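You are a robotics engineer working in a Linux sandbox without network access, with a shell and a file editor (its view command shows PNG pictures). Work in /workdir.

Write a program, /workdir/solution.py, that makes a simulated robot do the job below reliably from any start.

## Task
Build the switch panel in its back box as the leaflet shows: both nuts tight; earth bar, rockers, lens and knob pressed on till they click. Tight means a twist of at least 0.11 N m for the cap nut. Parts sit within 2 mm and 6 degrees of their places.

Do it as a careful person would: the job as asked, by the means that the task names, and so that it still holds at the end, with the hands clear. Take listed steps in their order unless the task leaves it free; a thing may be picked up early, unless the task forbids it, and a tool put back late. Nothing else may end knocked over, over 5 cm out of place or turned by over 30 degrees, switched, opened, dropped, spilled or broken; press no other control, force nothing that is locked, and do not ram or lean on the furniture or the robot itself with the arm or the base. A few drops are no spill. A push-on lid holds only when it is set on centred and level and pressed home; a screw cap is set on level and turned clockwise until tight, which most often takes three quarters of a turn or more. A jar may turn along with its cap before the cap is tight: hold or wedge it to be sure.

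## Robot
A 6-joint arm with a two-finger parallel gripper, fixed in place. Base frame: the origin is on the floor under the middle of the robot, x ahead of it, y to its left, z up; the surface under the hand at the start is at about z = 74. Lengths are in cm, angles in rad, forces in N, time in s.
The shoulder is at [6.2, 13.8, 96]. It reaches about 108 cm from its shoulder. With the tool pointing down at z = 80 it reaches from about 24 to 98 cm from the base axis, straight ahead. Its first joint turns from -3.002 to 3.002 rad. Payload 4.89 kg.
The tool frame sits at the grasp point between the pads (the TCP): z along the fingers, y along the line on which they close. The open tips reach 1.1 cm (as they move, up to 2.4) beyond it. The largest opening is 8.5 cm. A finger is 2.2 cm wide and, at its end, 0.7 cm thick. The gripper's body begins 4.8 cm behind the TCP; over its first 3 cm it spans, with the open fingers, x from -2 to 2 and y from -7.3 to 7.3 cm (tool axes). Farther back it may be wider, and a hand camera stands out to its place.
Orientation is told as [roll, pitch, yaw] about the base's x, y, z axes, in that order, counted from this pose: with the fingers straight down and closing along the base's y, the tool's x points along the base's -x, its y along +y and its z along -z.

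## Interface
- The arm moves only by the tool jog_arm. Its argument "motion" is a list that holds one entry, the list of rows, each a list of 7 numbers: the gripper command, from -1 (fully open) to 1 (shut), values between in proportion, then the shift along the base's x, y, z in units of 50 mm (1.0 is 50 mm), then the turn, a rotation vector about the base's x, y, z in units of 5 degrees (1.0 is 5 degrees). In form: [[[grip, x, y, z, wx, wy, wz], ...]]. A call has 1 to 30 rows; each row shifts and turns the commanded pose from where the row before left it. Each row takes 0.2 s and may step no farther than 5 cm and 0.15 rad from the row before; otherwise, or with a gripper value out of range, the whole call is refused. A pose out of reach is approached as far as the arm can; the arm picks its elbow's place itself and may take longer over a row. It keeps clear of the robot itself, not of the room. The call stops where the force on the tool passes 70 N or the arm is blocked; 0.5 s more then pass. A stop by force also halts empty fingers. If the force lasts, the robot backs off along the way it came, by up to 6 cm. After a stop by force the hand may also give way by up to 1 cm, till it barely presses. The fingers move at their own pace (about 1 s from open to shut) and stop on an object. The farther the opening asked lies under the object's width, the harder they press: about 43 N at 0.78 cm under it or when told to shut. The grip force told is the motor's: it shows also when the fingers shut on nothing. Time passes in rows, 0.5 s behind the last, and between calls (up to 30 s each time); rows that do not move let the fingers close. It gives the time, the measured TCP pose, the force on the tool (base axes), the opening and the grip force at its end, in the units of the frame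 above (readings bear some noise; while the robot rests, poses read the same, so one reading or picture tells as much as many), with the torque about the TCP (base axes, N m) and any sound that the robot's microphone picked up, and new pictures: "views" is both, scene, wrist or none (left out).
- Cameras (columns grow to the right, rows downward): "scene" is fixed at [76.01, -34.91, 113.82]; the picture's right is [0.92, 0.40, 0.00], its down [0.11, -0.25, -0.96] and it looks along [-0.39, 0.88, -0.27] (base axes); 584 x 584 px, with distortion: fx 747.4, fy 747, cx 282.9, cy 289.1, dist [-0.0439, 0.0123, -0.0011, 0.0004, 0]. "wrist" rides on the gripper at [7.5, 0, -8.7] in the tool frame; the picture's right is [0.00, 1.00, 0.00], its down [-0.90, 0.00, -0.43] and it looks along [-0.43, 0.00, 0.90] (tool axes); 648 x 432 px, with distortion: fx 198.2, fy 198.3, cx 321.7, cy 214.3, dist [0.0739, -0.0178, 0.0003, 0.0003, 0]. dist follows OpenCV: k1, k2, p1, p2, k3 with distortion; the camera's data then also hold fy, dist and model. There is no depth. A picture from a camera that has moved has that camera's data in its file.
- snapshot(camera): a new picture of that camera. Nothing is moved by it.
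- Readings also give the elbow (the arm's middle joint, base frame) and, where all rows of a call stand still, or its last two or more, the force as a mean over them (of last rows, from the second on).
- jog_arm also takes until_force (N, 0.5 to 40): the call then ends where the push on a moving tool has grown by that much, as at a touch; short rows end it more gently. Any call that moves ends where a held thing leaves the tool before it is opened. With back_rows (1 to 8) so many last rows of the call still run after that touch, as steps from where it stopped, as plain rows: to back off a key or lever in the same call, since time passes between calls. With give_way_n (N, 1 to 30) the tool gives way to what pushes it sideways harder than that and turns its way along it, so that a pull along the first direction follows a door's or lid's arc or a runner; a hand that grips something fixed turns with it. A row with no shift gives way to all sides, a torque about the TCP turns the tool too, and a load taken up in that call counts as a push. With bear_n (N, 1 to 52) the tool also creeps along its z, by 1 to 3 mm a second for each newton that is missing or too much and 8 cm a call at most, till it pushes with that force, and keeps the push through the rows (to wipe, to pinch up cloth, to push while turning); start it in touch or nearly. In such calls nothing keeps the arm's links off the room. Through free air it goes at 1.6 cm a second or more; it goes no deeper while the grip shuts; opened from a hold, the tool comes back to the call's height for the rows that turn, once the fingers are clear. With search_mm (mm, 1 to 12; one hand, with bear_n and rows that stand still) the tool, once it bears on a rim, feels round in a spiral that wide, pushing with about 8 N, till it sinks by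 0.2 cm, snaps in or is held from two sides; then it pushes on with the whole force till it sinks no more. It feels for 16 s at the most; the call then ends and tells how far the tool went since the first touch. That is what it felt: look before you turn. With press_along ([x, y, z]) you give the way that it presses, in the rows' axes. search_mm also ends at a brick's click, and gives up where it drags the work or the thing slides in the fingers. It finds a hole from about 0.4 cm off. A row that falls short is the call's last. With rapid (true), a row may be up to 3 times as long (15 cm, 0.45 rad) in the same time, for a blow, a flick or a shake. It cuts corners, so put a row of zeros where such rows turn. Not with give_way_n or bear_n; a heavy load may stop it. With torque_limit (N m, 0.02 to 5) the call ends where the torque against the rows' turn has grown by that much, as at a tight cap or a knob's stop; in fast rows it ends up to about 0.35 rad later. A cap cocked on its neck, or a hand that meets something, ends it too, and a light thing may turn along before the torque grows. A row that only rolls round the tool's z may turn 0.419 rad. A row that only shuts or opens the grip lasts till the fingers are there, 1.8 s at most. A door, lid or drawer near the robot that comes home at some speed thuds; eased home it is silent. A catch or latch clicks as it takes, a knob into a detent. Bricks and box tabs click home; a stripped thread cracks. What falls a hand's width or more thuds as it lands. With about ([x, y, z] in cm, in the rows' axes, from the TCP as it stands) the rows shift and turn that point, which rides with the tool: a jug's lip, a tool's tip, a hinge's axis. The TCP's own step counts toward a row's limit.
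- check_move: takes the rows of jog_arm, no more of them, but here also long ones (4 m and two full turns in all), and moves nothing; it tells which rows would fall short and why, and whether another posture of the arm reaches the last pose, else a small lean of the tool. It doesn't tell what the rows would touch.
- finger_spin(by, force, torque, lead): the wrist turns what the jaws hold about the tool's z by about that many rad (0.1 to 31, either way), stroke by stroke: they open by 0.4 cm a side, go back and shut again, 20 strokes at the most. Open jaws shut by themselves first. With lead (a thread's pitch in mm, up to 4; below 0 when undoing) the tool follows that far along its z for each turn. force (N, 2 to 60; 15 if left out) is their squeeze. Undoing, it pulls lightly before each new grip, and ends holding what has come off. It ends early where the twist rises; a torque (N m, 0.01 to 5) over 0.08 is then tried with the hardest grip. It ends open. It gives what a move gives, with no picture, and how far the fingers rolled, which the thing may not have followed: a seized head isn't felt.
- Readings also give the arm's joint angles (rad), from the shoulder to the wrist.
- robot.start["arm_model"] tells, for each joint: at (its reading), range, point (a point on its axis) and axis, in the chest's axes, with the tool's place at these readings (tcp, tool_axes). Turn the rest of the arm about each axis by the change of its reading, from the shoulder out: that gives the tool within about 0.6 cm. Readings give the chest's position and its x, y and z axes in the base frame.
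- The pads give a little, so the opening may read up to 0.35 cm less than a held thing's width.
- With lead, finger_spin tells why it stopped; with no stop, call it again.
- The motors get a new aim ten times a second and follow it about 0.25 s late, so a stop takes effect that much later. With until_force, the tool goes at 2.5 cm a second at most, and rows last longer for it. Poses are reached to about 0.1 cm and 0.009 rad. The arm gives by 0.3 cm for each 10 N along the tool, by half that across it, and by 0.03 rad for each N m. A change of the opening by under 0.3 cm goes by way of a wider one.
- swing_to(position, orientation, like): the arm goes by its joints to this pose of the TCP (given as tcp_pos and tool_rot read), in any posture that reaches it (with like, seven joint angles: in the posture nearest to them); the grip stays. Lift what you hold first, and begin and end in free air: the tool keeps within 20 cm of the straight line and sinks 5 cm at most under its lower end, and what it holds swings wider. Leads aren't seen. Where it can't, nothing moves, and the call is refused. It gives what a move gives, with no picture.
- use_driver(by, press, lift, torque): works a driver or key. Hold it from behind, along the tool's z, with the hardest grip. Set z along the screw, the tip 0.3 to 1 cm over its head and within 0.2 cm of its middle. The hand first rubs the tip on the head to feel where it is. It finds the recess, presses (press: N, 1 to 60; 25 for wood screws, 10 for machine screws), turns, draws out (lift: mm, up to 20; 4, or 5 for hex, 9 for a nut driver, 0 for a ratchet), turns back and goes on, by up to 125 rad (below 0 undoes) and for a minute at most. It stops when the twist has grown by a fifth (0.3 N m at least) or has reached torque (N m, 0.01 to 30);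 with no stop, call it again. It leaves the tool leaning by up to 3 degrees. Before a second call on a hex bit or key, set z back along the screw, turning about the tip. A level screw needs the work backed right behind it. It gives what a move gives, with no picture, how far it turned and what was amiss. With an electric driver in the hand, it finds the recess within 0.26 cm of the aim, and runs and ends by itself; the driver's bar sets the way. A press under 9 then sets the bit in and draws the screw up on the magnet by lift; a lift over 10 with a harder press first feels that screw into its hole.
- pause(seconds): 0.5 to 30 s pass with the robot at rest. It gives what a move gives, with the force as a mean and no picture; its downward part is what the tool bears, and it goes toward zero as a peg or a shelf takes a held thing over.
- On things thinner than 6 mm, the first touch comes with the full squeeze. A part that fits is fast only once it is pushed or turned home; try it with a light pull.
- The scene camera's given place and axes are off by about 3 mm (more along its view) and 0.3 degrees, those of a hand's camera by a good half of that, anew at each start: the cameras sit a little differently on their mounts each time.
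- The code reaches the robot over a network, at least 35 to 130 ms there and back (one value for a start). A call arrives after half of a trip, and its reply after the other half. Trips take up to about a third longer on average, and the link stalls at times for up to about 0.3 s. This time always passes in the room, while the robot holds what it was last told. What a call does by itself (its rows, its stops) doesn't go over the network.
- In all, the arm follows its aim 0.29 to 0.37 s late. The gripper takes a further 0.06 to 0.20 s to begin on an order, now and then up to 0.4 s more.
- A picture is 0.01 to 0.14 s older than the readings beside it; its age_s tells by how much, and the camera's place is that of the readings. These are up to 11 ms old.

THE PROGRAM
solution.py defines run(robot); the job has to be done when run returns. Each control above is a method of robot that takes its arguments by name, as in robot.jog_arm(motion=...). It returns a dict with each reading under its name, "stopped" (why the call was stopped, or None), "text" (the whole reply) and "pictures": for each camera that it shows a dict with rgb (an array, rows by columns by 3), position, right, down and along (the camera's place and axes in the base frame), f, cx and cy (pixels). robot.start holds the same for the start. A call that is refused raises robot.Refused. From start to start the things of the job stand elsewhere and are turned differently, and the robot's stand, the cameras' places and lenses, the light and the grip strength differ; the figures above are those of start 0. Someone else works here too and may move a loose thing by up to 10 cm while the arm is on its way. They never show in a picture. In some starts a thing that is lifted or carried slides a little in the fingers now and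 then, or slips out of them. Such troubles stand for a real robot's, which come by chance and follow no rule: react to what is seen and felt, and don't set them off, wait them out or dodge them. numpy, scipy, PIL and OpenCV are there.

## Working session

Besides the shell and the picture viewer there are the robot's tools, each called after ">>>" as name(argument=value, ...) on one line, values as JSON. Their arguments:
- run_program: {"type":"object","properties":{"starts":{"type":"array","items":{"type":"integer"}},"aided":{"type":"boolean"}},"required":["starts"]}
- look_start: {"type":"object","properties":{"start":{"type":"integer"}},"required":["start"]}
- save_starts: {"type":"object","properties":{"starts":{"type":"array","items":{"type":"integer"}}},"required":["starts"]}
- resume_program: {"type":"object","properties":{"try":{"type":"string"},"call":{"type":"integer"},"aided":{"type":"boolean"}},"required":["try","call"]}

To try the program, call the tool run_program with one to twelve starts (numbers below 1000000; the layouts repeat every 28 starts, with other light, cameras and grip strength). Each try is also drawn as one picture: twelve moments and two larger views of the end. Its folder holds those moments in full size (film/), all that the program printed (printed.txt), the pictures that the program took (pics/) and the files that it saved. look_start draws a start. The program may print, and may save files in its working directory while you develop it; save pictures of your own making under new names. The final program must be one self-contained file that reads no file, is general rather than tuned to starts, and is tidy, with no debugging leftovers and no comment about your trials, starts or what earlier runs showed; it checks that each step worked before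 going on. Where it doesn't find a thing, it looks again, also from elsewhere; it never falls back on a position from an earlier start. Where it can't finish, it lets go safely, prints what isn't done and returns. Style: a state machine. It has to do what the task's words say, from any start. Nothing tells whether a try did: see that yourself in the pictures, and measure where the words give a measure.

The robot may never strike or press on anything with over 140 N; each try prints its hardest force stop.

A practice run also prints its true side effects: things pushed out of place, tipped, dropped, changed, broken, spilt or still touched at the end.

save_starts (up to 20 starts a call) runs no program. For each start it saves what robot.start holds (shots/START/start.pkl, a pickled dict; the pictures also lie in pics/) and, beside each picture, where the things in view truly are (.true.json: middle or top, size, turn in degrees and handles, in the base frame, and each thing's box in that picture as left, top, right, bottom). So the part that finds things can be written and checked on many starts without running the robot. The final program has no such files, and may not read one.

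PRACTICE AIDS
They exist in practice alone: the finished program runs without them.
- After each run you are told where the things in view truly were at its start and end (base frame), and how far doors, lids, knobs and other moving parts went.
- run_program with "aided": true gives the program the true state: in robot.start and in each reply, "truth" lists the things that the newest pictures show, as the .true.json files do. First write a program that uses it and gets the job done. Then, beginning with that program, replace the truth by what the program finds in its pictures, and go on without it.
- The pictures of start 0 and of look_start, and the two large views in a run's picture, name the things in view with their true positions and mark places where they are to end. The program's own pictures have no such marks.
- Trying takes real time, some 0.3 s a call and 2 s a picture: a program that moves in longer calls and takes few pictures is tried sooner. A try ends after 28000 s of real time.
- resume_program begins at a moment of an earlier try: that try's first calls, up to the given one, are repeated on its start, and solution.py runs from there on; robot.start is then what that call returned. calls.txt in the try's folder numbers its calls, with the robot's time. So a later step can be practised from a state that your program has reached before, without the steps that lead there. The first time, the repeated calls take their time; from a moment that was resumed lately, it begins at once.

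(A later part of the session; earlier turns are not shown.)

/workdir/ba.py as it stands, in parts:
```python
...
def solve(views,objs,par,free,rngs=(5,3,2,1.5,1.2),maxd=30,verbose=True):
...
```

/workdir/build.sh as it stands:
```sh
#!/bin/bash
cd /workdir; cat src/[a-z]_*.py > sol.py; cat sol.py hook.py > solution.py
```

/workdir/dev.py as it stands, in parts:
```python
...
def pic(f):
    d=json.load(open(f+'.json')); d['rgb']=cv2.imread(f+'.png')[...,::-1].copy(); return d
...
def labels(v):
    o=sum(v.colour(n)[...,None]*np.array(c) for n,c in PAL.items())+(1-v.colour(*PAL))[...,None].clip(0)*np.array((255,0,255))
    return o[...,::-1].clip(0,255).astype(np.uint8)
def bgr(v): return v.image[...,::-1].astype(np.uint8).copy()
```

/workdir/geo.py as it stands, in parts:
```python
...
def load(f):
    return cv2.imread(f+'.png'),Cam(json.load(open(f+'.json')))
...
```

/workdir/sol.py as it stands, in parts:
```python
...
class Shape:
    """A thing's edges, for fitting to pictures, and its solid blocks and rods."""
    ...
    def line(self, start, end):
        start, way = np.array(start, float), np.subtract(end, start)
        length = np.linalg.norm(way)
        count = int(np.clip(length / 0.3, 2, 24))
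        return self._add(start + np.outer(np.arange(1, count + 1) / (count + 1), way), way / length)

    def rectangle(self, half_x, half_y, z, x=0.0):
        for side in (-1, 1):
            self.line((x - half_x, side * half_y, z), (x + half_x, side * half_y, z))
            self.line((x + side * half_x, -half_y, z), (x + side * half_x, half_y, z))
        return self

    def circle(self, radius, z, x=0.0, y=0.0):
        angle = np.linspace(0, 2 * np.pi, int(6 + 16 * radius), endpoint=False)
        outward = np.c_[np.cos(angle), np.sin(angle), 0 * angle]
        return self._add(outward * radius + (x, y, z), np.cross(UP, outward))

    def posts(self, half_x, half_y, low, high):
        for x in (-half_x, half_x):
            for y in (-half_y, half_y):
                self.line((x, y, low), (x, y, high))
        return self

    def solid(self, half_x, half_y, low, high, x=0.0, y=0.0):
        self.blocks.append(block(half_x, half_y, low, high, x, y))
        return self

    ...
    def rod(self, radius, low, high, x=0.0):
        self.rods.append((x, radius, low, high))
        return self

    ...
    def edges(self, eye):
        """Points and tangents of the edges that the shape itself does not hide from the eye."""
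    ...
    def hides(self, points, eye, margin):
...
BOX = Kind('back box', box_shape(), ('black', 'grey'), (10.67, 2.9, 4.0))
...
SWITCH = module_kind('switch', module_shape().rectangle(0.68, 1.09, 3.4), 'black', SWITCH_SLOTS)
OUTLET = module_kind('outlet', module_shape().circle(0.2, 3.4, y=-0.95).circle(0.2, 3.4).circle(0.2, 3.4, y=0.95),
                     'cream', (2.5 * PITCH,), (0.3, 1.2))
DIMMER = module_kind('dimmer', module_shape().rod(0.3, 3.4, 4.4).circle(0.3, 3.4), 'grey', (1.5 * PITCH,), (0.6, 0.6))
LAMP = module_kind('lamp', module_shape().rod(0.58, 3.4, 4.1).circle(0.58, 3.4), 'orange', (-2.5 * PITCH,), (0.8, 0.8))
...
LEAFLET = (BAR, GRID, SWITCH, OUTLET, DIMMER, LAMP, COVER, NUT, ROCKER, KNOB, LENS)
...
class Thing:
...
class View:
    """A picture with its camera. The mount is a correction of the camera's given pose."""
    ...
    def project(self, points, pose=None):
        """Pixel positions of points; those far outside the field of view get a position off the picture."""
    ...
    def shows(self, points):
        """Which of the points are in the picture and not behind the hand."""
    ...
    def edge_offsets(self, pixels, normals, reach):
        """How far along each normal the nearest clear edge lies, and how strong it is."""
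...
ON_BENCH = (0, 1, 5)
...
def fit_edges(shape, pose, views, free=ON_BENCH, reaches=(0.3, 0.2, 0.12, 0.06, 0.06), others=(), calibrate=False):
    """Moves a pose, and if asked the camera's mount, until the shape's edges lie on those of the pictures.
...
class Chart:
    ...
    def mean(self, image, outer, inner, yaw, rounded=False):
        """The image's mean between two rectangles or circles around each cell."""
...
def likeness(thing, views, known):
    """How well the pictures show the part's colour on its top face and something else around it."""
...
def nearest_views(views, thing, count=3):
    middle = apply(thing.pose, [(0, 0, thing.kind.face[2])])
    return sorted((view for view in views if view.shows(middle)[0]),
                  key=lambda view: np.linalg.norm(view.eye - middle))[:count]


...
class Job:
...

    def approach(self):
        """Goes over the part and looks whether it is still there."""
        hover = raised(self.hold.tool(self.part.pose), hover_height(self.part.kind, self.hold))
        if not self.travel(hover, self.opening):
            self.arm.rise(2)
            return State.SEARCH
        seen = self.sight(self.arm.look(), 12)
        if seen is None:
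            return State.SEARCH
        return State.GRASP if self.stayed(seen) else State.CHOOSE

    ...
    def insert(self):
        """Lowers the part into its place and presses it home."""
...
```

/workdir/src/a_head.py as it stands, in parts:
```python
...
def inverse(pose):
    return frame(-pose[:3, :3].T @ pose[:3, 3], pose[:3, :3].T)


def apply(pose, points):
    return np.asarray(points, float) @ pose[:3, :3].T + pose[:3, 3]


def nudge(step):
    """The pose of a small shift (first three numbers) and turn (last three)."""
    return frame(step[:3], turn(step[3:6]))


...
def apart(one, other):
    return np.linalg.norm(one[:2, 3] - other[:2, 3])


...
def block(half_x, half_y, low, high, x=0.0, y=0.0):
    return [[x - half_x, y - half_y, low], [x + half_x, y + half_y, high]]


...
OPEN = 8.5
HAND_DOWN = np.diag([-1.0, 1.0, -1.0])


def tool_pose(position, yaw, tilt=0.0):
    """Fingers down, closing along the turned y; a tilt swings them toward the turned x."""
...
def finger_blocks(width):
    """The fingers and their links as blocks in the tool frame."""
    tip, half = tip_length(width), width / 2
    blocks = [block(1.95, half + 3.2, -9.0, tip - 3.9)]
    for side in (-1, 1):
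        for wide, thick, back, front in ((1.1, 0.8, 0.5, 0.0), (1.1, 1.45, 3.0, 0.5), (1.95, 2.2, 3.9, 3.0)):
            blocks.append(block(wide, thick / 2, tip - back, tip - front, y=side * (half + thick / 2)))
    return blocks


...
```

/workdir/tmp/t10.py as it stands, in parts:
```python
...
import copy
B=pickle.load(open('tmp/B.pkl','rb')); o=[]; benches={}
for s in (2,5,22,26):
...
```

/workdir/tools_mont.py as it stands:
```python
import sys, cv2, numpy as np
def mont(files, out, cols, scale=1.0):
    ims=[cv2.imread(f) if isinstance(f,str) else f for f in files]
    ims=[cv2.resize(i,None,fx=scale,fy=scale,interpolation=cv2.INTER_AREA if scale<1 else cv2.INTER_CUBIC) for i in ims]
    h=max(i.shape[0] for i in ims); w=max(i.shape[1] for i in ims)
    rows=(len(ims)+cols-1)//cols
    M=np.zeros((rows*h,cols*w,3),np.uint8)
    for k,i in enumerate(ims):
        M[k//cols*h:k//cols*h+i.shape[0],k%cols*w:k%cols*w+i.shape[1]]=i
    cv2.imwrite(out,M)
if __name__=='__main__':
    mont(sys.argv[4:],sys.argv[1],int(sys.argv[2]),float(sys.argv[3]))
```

View /workdir/runs/009_start0/film.png

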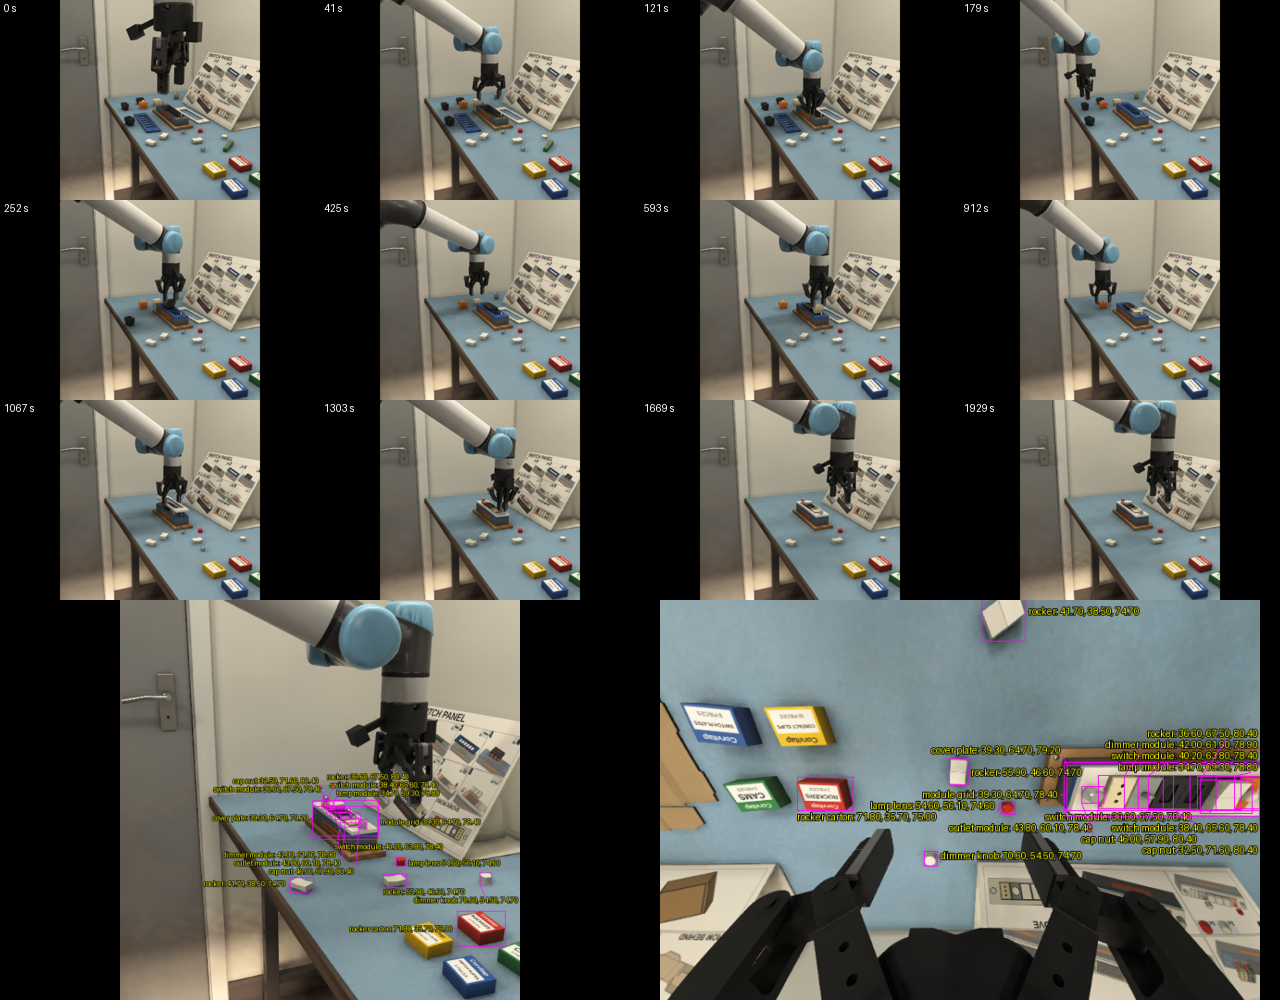

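```bash
cd /workdir; ls runs/009_start0/pics | head -8 | tr '\n' ' '; cat >> dev.py <<'E'
KINDS={k.name:k for k in LEAFLET+(BOX,)}
def log(run):
    L=pickle.load(open('runs/%s/log.pkl'%run,'rb'))
    for e in L: e['run']=run
    return L
def lview(e): return View(pic('runs/%s/pics/%03d_wrist'%(e['run'],e['n'])),e['tool'],e['width'],e['mount'])
def lknown(e): return [Thing(KINDS[n],p) for n,p in e['known']]
def crop(v,kind,pose,half=60,sc=3,text='',also=None,lab=False):
    im=cv2.resize(labels(v) if lab else (255*(bgr(v)/255.)**.75).astype(np.uint8),None,fx=sc,fy=sc,interpolation=cv2.INTER_CUBIC)
    for ps,col in ((also,(0,255,0)),(pose,(0,0,255))):
        if ps is None: continue
        W=apply(ps,kind.shape.edges(apply(inverse(ps),v.eye))[0]); P=v.project(W[v.shows(W)])
        for q in P: cv2.circle(im,tuple(((q+.5)*sc).astype(int).tolist()),1,col,-1)
    h=half*sc; c=(v.project(apply(pose,(0,0,kind.face[2]/2)))*sc).astype(int).clip(h,np.array(im.shape[1::-1])-h); im=im[c[1]-h:c[1]+h,c[0]-h:c[0]+h].copy()
    cv2.putText(im,text,(3,14),0,.5,(0,255,255),1); return im
def dd(a,b):
    d=inverse(a)@b; return '%s %s'%(d[:3,3].round(2),np.degrees(Rotation.from_matrix(d[:3,:3]).as_rotvec()).round(1))
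np.set_printoptions(suppress=True,linewidth=200)
E
cat > tmp/t11.py <<'E'
import sys; sys.path.insert(0,'.')
from dev import *
L=log('009_start0'); o=[]; seen=set()
for e in L:
    if e['state'] in('grasp',) and (e['part'][0],round(e['part'][1][0,3])) not in seen:
        seen.add((e['part'][0],round(e['part'][1][0,3])))
        v=lview(e); k=KINDS[e['part'][0]]; p=e['part'][1]; K=lknown(e)
        q,sup=fit_edges(k.shape,p,[v],(0,1) if k.round else ON_BENCH,others=K); like=likeness(Thing(k,q),[v],K)
        print(e['n'],k.name,dd(p,q),'%.2f %.2f'%(sup,like)); o+=[crop(v,k,q,50,2,'%d'%e['n']),crop(v,k,q,50,2,lab=True)]
mont(o,'tmp/m.png',8,1)
E
python3 tmp/t11.py
```

```text
000_scene.json 000_scene.png 000_wrist.json 000_wrist.png 001_scene.json 001_scene.png 004_wrist.json 004_wrist.png 27 earth bar [-0.03 -0.18  0.  ] [ 0.  0. -1.] 0.77 0.15Traceback (most recent call last):
  File "/workdir/tmp/t11.py", line 7, in <module>
    v=lview(e); k=KINDS[e['part'][0]]; p=e['part'][1]; K=lknown(e)
  File "/workdir/dev.py", line 34, in lview
    def lview(e): return View(pic('runs/%s/pics/%03d_wrist'%(e['run'],e['n'])),e['tool'],e['width'],e['mount'])
                              ~~~^^^^^^^^^^^^^^^^^^^^^^^^^^^^^^^^^^^^^^^^^^^^^
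  File "/workdir/dev.py", line 7, in pic
    d=json.load(open(f+'.json')); d['rgb']=cv2.imread(f+'.png')[...,::-1].copy(); return d
                ~~~~^^^^^^^^^^^
FileNotFoundError: [Errno 2] No such file or directory: 'runs/009_start0/pics/055_wrist.json'
```

View /workdir/tmp/m.png

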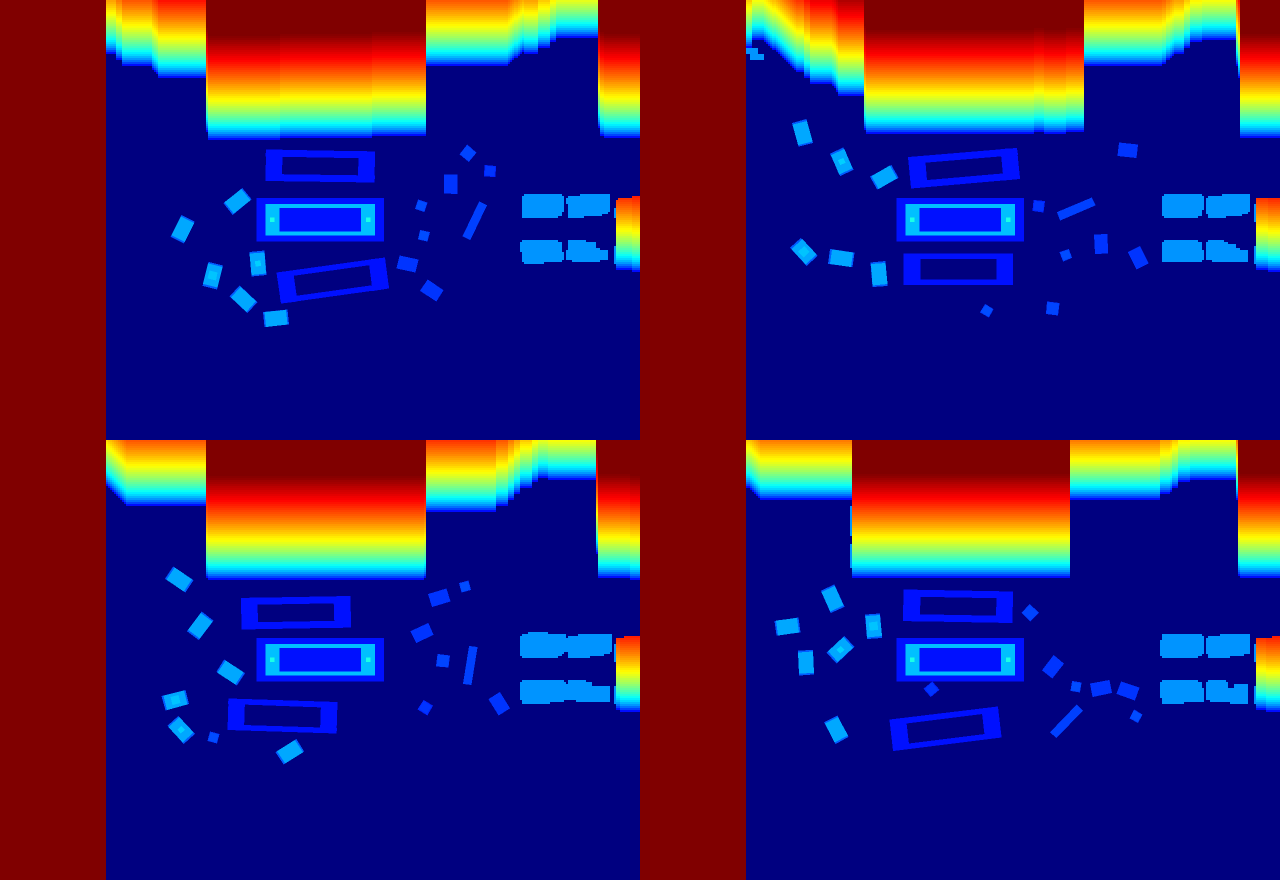

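```bash
cd /workdir; python3 - <<'E'
s=open('dev.py').read()
s=s.replace("    for e in L: e['run']=run\n","    F=sorted(glob.glob('runs/%s/pics/*_wrist.png'%run),key=lambda f:int(f.split('/')[-1].split('_')[0]))[1:]\n    if len(F)!=len(L): print('pics',len(F),'log',len(L))\n    for e,f in zip(L,F): e['run']=run; e['f']=f[:-4]\n")
s=s.replace("pic('runs/%s/pics/%03d_wrist'%(e['run'],e['n']))","pic(e['f'])")
open('dev.py','w').write(s)
E
python3 tmp/t11.py
```

```text
27 earth bar [-0.01 -0.02  0.  ] [0. 0. 0.] 0.90 0.51
55 grid [-0.01  0.01  0.  ] [0. 0. 0.] 0.89 0.85
75 switch [-0.01 -0.    0.  ] [ 0.   0.  -0.3] 0.57 0.54
103 switch [-0.05  0.02  0.  ] [ 0.   0.  -1.4] 0.67 0.46
154 switch [-0.01 -0.04  0.  ] [0.  0.  0.7] 0.61 0.52
183 outlet [-0.01 -0.01  0.  ] [ 0.  0. -0.] 0.68 0.44
302 dimmer [-0.    0.17  0.  ] [ 0.   0.  -0.9] 0.52 0.35
357 lamp [-0.12 -0.02  0.  ] [0.  0.  2.9] 0.71 0.32
506 cover [-0.01 -0.    0.  ] [0. 0. 0.] 0.87 0.83
528 cap nut [0.01 0.02 0.  ] [0. 0. 0.] 0.85 0.98
548 cap nut [-0.01  0.01  0.  ] [0. 0. 0.] 0.84 0.99
575 rocker [-0.05 -0.01  0.  ] [0. 0. 0.] 1.00 0.60
599 rocker [0.01 0.   0.  ] [ 0.   0.  -0.2] 1.00 0.04
```

View /workdir/tmp/m.png

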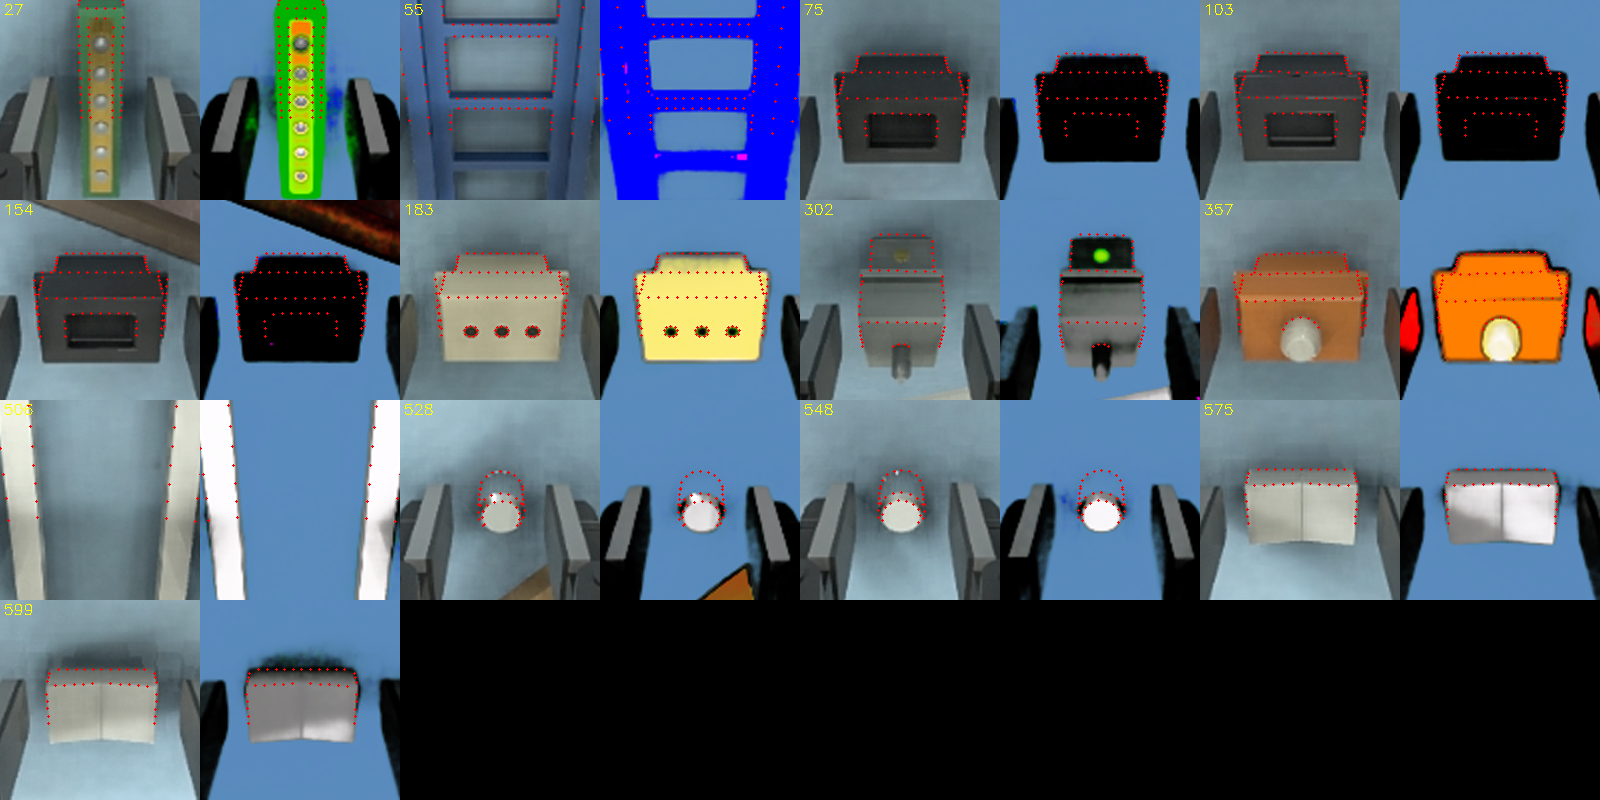

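```bash
cd /workdir; cat > tmp/t12.py <<'E'
import sys; sys.path.insert(0,'.')
from dev import *
L=log('009_start0'); o=[]
for e in L:
    if e['n'] in (183,302,357,103) or (e['state']=='carry' and e['part'][0] in('outlet','dimmer','lamp','earth bar')):
        v=lview(e); k=KINDS[e['part'][0]]; p=e['part'][1] if e['held'] is None else e['tool']@e['held']; v.tool=None
        v.image=(v.image*(2.2 if k is SWITCH else 1.2)).clip(0,255)
        o+=[crop(v,k,p,45,5,'%d'%e['n'])]
mont(o,'tmp/m.png',4,1)
E
python3 tmp/t12.py
```

```text
(no output)
```

View /workdir/tmp/m.png

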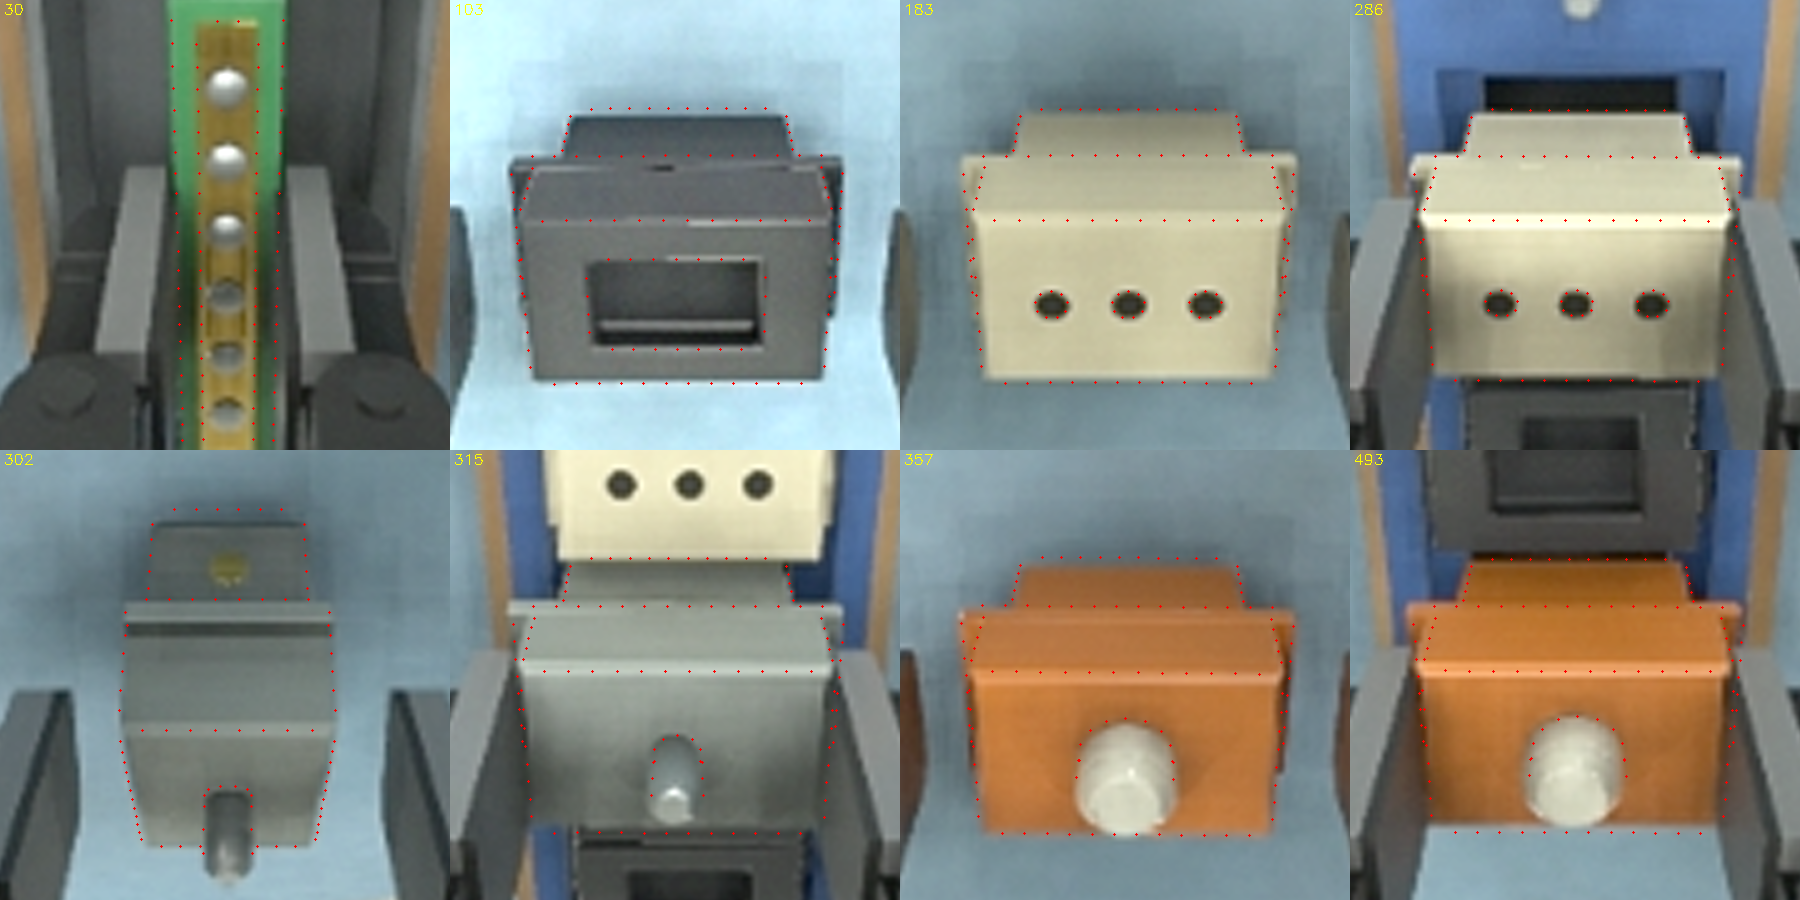

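```bash
cd /workdir; python3 - <<'E'
s=open('src/a_head.py').read()
s=s.replace("""    blocks = [block(1.95, half + 3.2, -9.0, tip - 3.9)]
    for side in (-1, 1):
        for wide, thick, back, front in ((1.1, 0.8, 0.5, 0.0), (1.1, 1.45, 3.0, 0.5), (1.95, 2.2, 3.9, 3.0)):
            blocks.append(block(wide, thick / 2, tip - back, tip - front, y=side * (half + thick / 2)))
""","""    blocks = [block(2.0, 3.8, -9.0, -4.8)]
    for side, (wide, thick, front, back) in product((-1, 1), FINGER):
        blocks.append(block(wide, thick / 2, tip - back, tip - front, y=side * (half + thick / 2)))
""").replace("HAND_DOWN = np.diag([-1.0, 1.0, -1.0])\n","""HAND_DOWN = np.diag([-1.0, 1.0, -1.0])
# A finger from its tip up: half width, thickness, and from where to where.
FINGER = ((1.1, 0.8, 0.0, 0.5), (1.1, 1.45, 0.5, 3.0), (1.95, 2.2, 3.0, 3.9), (1.95, 3.2, 3.9, 11.0))
""")
open('src/a_head.py','w').write(s)
E
./build.sh; cat > tmp/pfit.py <<'E'
import sys; sys.path.insert(0,'.')
from dev import *
def pfit(build,par,groups,free,reaches=(.15,.1,.08,.06,.06,.06,.06)):
    par=dict(par); poses=[g[0] for g in groups]
    for reach in reaches:
        rows=[];res=[];w=[]; n=len(free)
        for gi,(p0,views,others,arg) in enumerate(groups):
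            pose=poses[gi]; sh=build(par,arg); D=[]
            for f in free:
                q=dict(par); q[f]+=1e-5; D.append((build(q,arg).points-sh.points)/1e-5)
            for v in views:
                eye=apply(inverse(pose),v.eye); W=apply(pose,sh.points); ok=~sh.hides(sh.points,eye,-.02)&v.shows(W)
                for o in others: ok&=~o.kind.shape.hides(apply(inverse(o.pose),W),apply(inverse(o.pose),v.eye),.03)
                if ok.sum()<5: continue
                P=sh.points[ok]; px=v.project(W[ok]); t=v.project(apply(pose,P+.01*sh.tangents[ok]))-px; nr=t[:,::-1]*(1,-1)/np.linalg.norm(t,axis=1,keepdims=True)
                off,g=v.edge_offsets(px,nr,max(1.3,reach*200/np.linalg.norm(eye))); J=np.zeros((len(P),n+3*len(groups)))
                for k in range(n): J[:,k]=((v.project(apply(pose,P+1e-4*D[k][ok]))-px)*nr).sum(1)/1e-4
                for k,a in enumerate((0,1,5)): J[:,n+3*gi+k]=((v.project(apply(pose@nudge(np.eye(6)[a]*1e-4),P))-px)*nr).sum(1)/1e-4
                rows.append(J); res.append(off); w.append(np.where(g>4,g.clip(None,30)/30,0))
        J,r,w=map(np.concatenate,(rows,res,w)); t=w
        for _ in range(6):
            x=np.linalg.solve(J.T@(J*t[:,None])+20*np.eye(J.shape[1]),J.T@(r*t)); l=r-J@x; t=w/(1+(l/.4)**2)
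        for k,f in enumerate(free): par[f]+=x[k]
        for gi in range(len(groups)): a=x[n+3*gi:][:3]; poses[gi]=poses[gi]@nudge(np.r_[a[:2],0,0,0,a[2]])
    print('support %.2f'%np.mean((abs(l)<.6)&(w>0)),{f:round(float(par[f]),3) for f in free}); return par,poses
def groups(runs,kinds):
    G=[]
    for run in runs:
        L=log(run); S=[lview(e) for e in L[1:11]]
        for v in S: v.pose=v.given@L[-1]['mount']
        done={}
        for e in L:
            if e['state'] in('approach','grasp') and KINDS[e['part'][0]] in kinds:
                key=next((k for k in done if np.hypot(*(np.array(k)-e['part'][1][:2,3]))<.5),tuple(e['part'][1][:2,3])); d=done.setdefault(key,[None,[],lknown(e),KINDS[e['part'][0]]])
                if len(d[1])<2: d[1].append(lview(e)); d[0]=e['part'][1]
        for d in done.values():
            k=d[3]; near=[v for v in nearest_views(S,Thing(k,d[0]),4) if fit_edges(k.shape,d[0],[v],reaches=(.1,))[1]>.4]
            G.append((d[0],d[1]+near,[t for t in d[2] if apart(t.pose,d[0])<15],k))
    return G
def module(p,k):
    s=Shape().rectangle(p['tx'],p['ty'],p['tz']).posts(p['hx'],p['hy'],2.1,3.3).solid(p['tx'],p['ty'],1.8,p['tz']).solid(p['hx'],p['hy'],1.8,3.28)
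    s.rectangle(p['fx'],p['fy'],p['fz']).solid(p['fx'],p['fy'],p['fz'],2.0)
    for a in(-1,1): s.line((-1.25,a*p['gy'],p['gz']),(1.25,a*p['gy'],p['gz']))
    s.rectangle(p['bx'],p['by'],p['bz']).posts(p['lx'],p['ly'],.2,1.8).solid(p['lx'],p['ly'],.25,1.8).solid(p['bx'],p['by'],p['bz'],1.8)
    if k is SWITCH: s.rectangle(p['qx'],p['qy'],3.4)
    if k is OUTLET: s.circle(.2,3.4,y=-.95).circle(.2,3.4).circle(.2,3.4,y=.95)
    if k is DIMMER: s.rod(.3,3.4,4.4).circle(p['dr'],3.4)
    if k is LAMP: s.rod(.58,3.4,4.1).circle(p['br'],3.4)
    return s
if __name__=='__main__':
    G=groups(['009_start0'],(SWITCH,OUTLET,DIMMER,LAMP))
    B=pickle.load(open('tmp/B.pkl','rb'))
    P=dict(tx=1.19,ty=1.83,tz=3.38,hx=1.25,hy=1.9,fx=1.25,fy=2.21,fz=1.8,gy=2.2,gz=2.02,bx=1.0,by=1.55,bz=.1,lx=1.03,ly=1.6,qx=.68,qy=1.09,dr=.29,br=.58)
    par,poses=pfit(module,P,G,[f for f in P if f not in('gz',)])
    for g,q in zip(G,poses): print(g[3].name,len(g[1]),dd(g[0],q),[dd(q,fit_edges(module(par,g[3]),q,[v],others=g[2])[0])[:13] for v in g[1][:2]])
E
python3 tmp/pfit.py
```

```text
support 0.80 {'tx': 1.24, 'ty': 1.887, 'tz': 3.34, 'hx': 1.239, 'hy': 1.891, 'fx': 1.263, 'fy': 2.222, 'fz': 1.903, 'gy': 2.206, 'bx': 0.954, 'by': 1.477, 'bz': 0.083, 'lx': 1.038, 'ly': 1.589, 'qx': 0.663, 'qy': 1.083, 'dr': 0.177, 'br': 0.423}
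switch 4 [-0.02 -0.    0.  ] [ 0.  0. -0.] ['[ 0.02 -0.   ', '[-0.01  0.01 ']
switch 4 [-0.01  0.01  0.  ] [ 0.   0.  -0.2] ['[-0. -0.  0.]', '[-0. -0.  0.]']
switch 6 [ 0.   -0.03  0.  ] [0.  0.  0.1] ['[0.   0.03 0.', '[-0.01 -0.01 ']
outlet 6 [0.02 0.01 0.  ] [0. 0. 0.] ['[-0.01 -0.01 ', '[ 0.01 -0.02 ']
dimmer 6 [0.02 0.01 0.  ] [ 0.   0.  -0.5] ['[-0.02 -0.01 ', '[-0.03  0.01 ']
dimmer 2 [-0.03 -0.01  0.  ] [ 0.   0.  -1.3] ['[0.01 0.01 0.', '[-0.  0.  0.]']
lamp 5 [-0.03  0.01  0.  ] [0.  0.  0.2] ['[ 0.01 -0.   ', '[-0.   -0.01 ']
```

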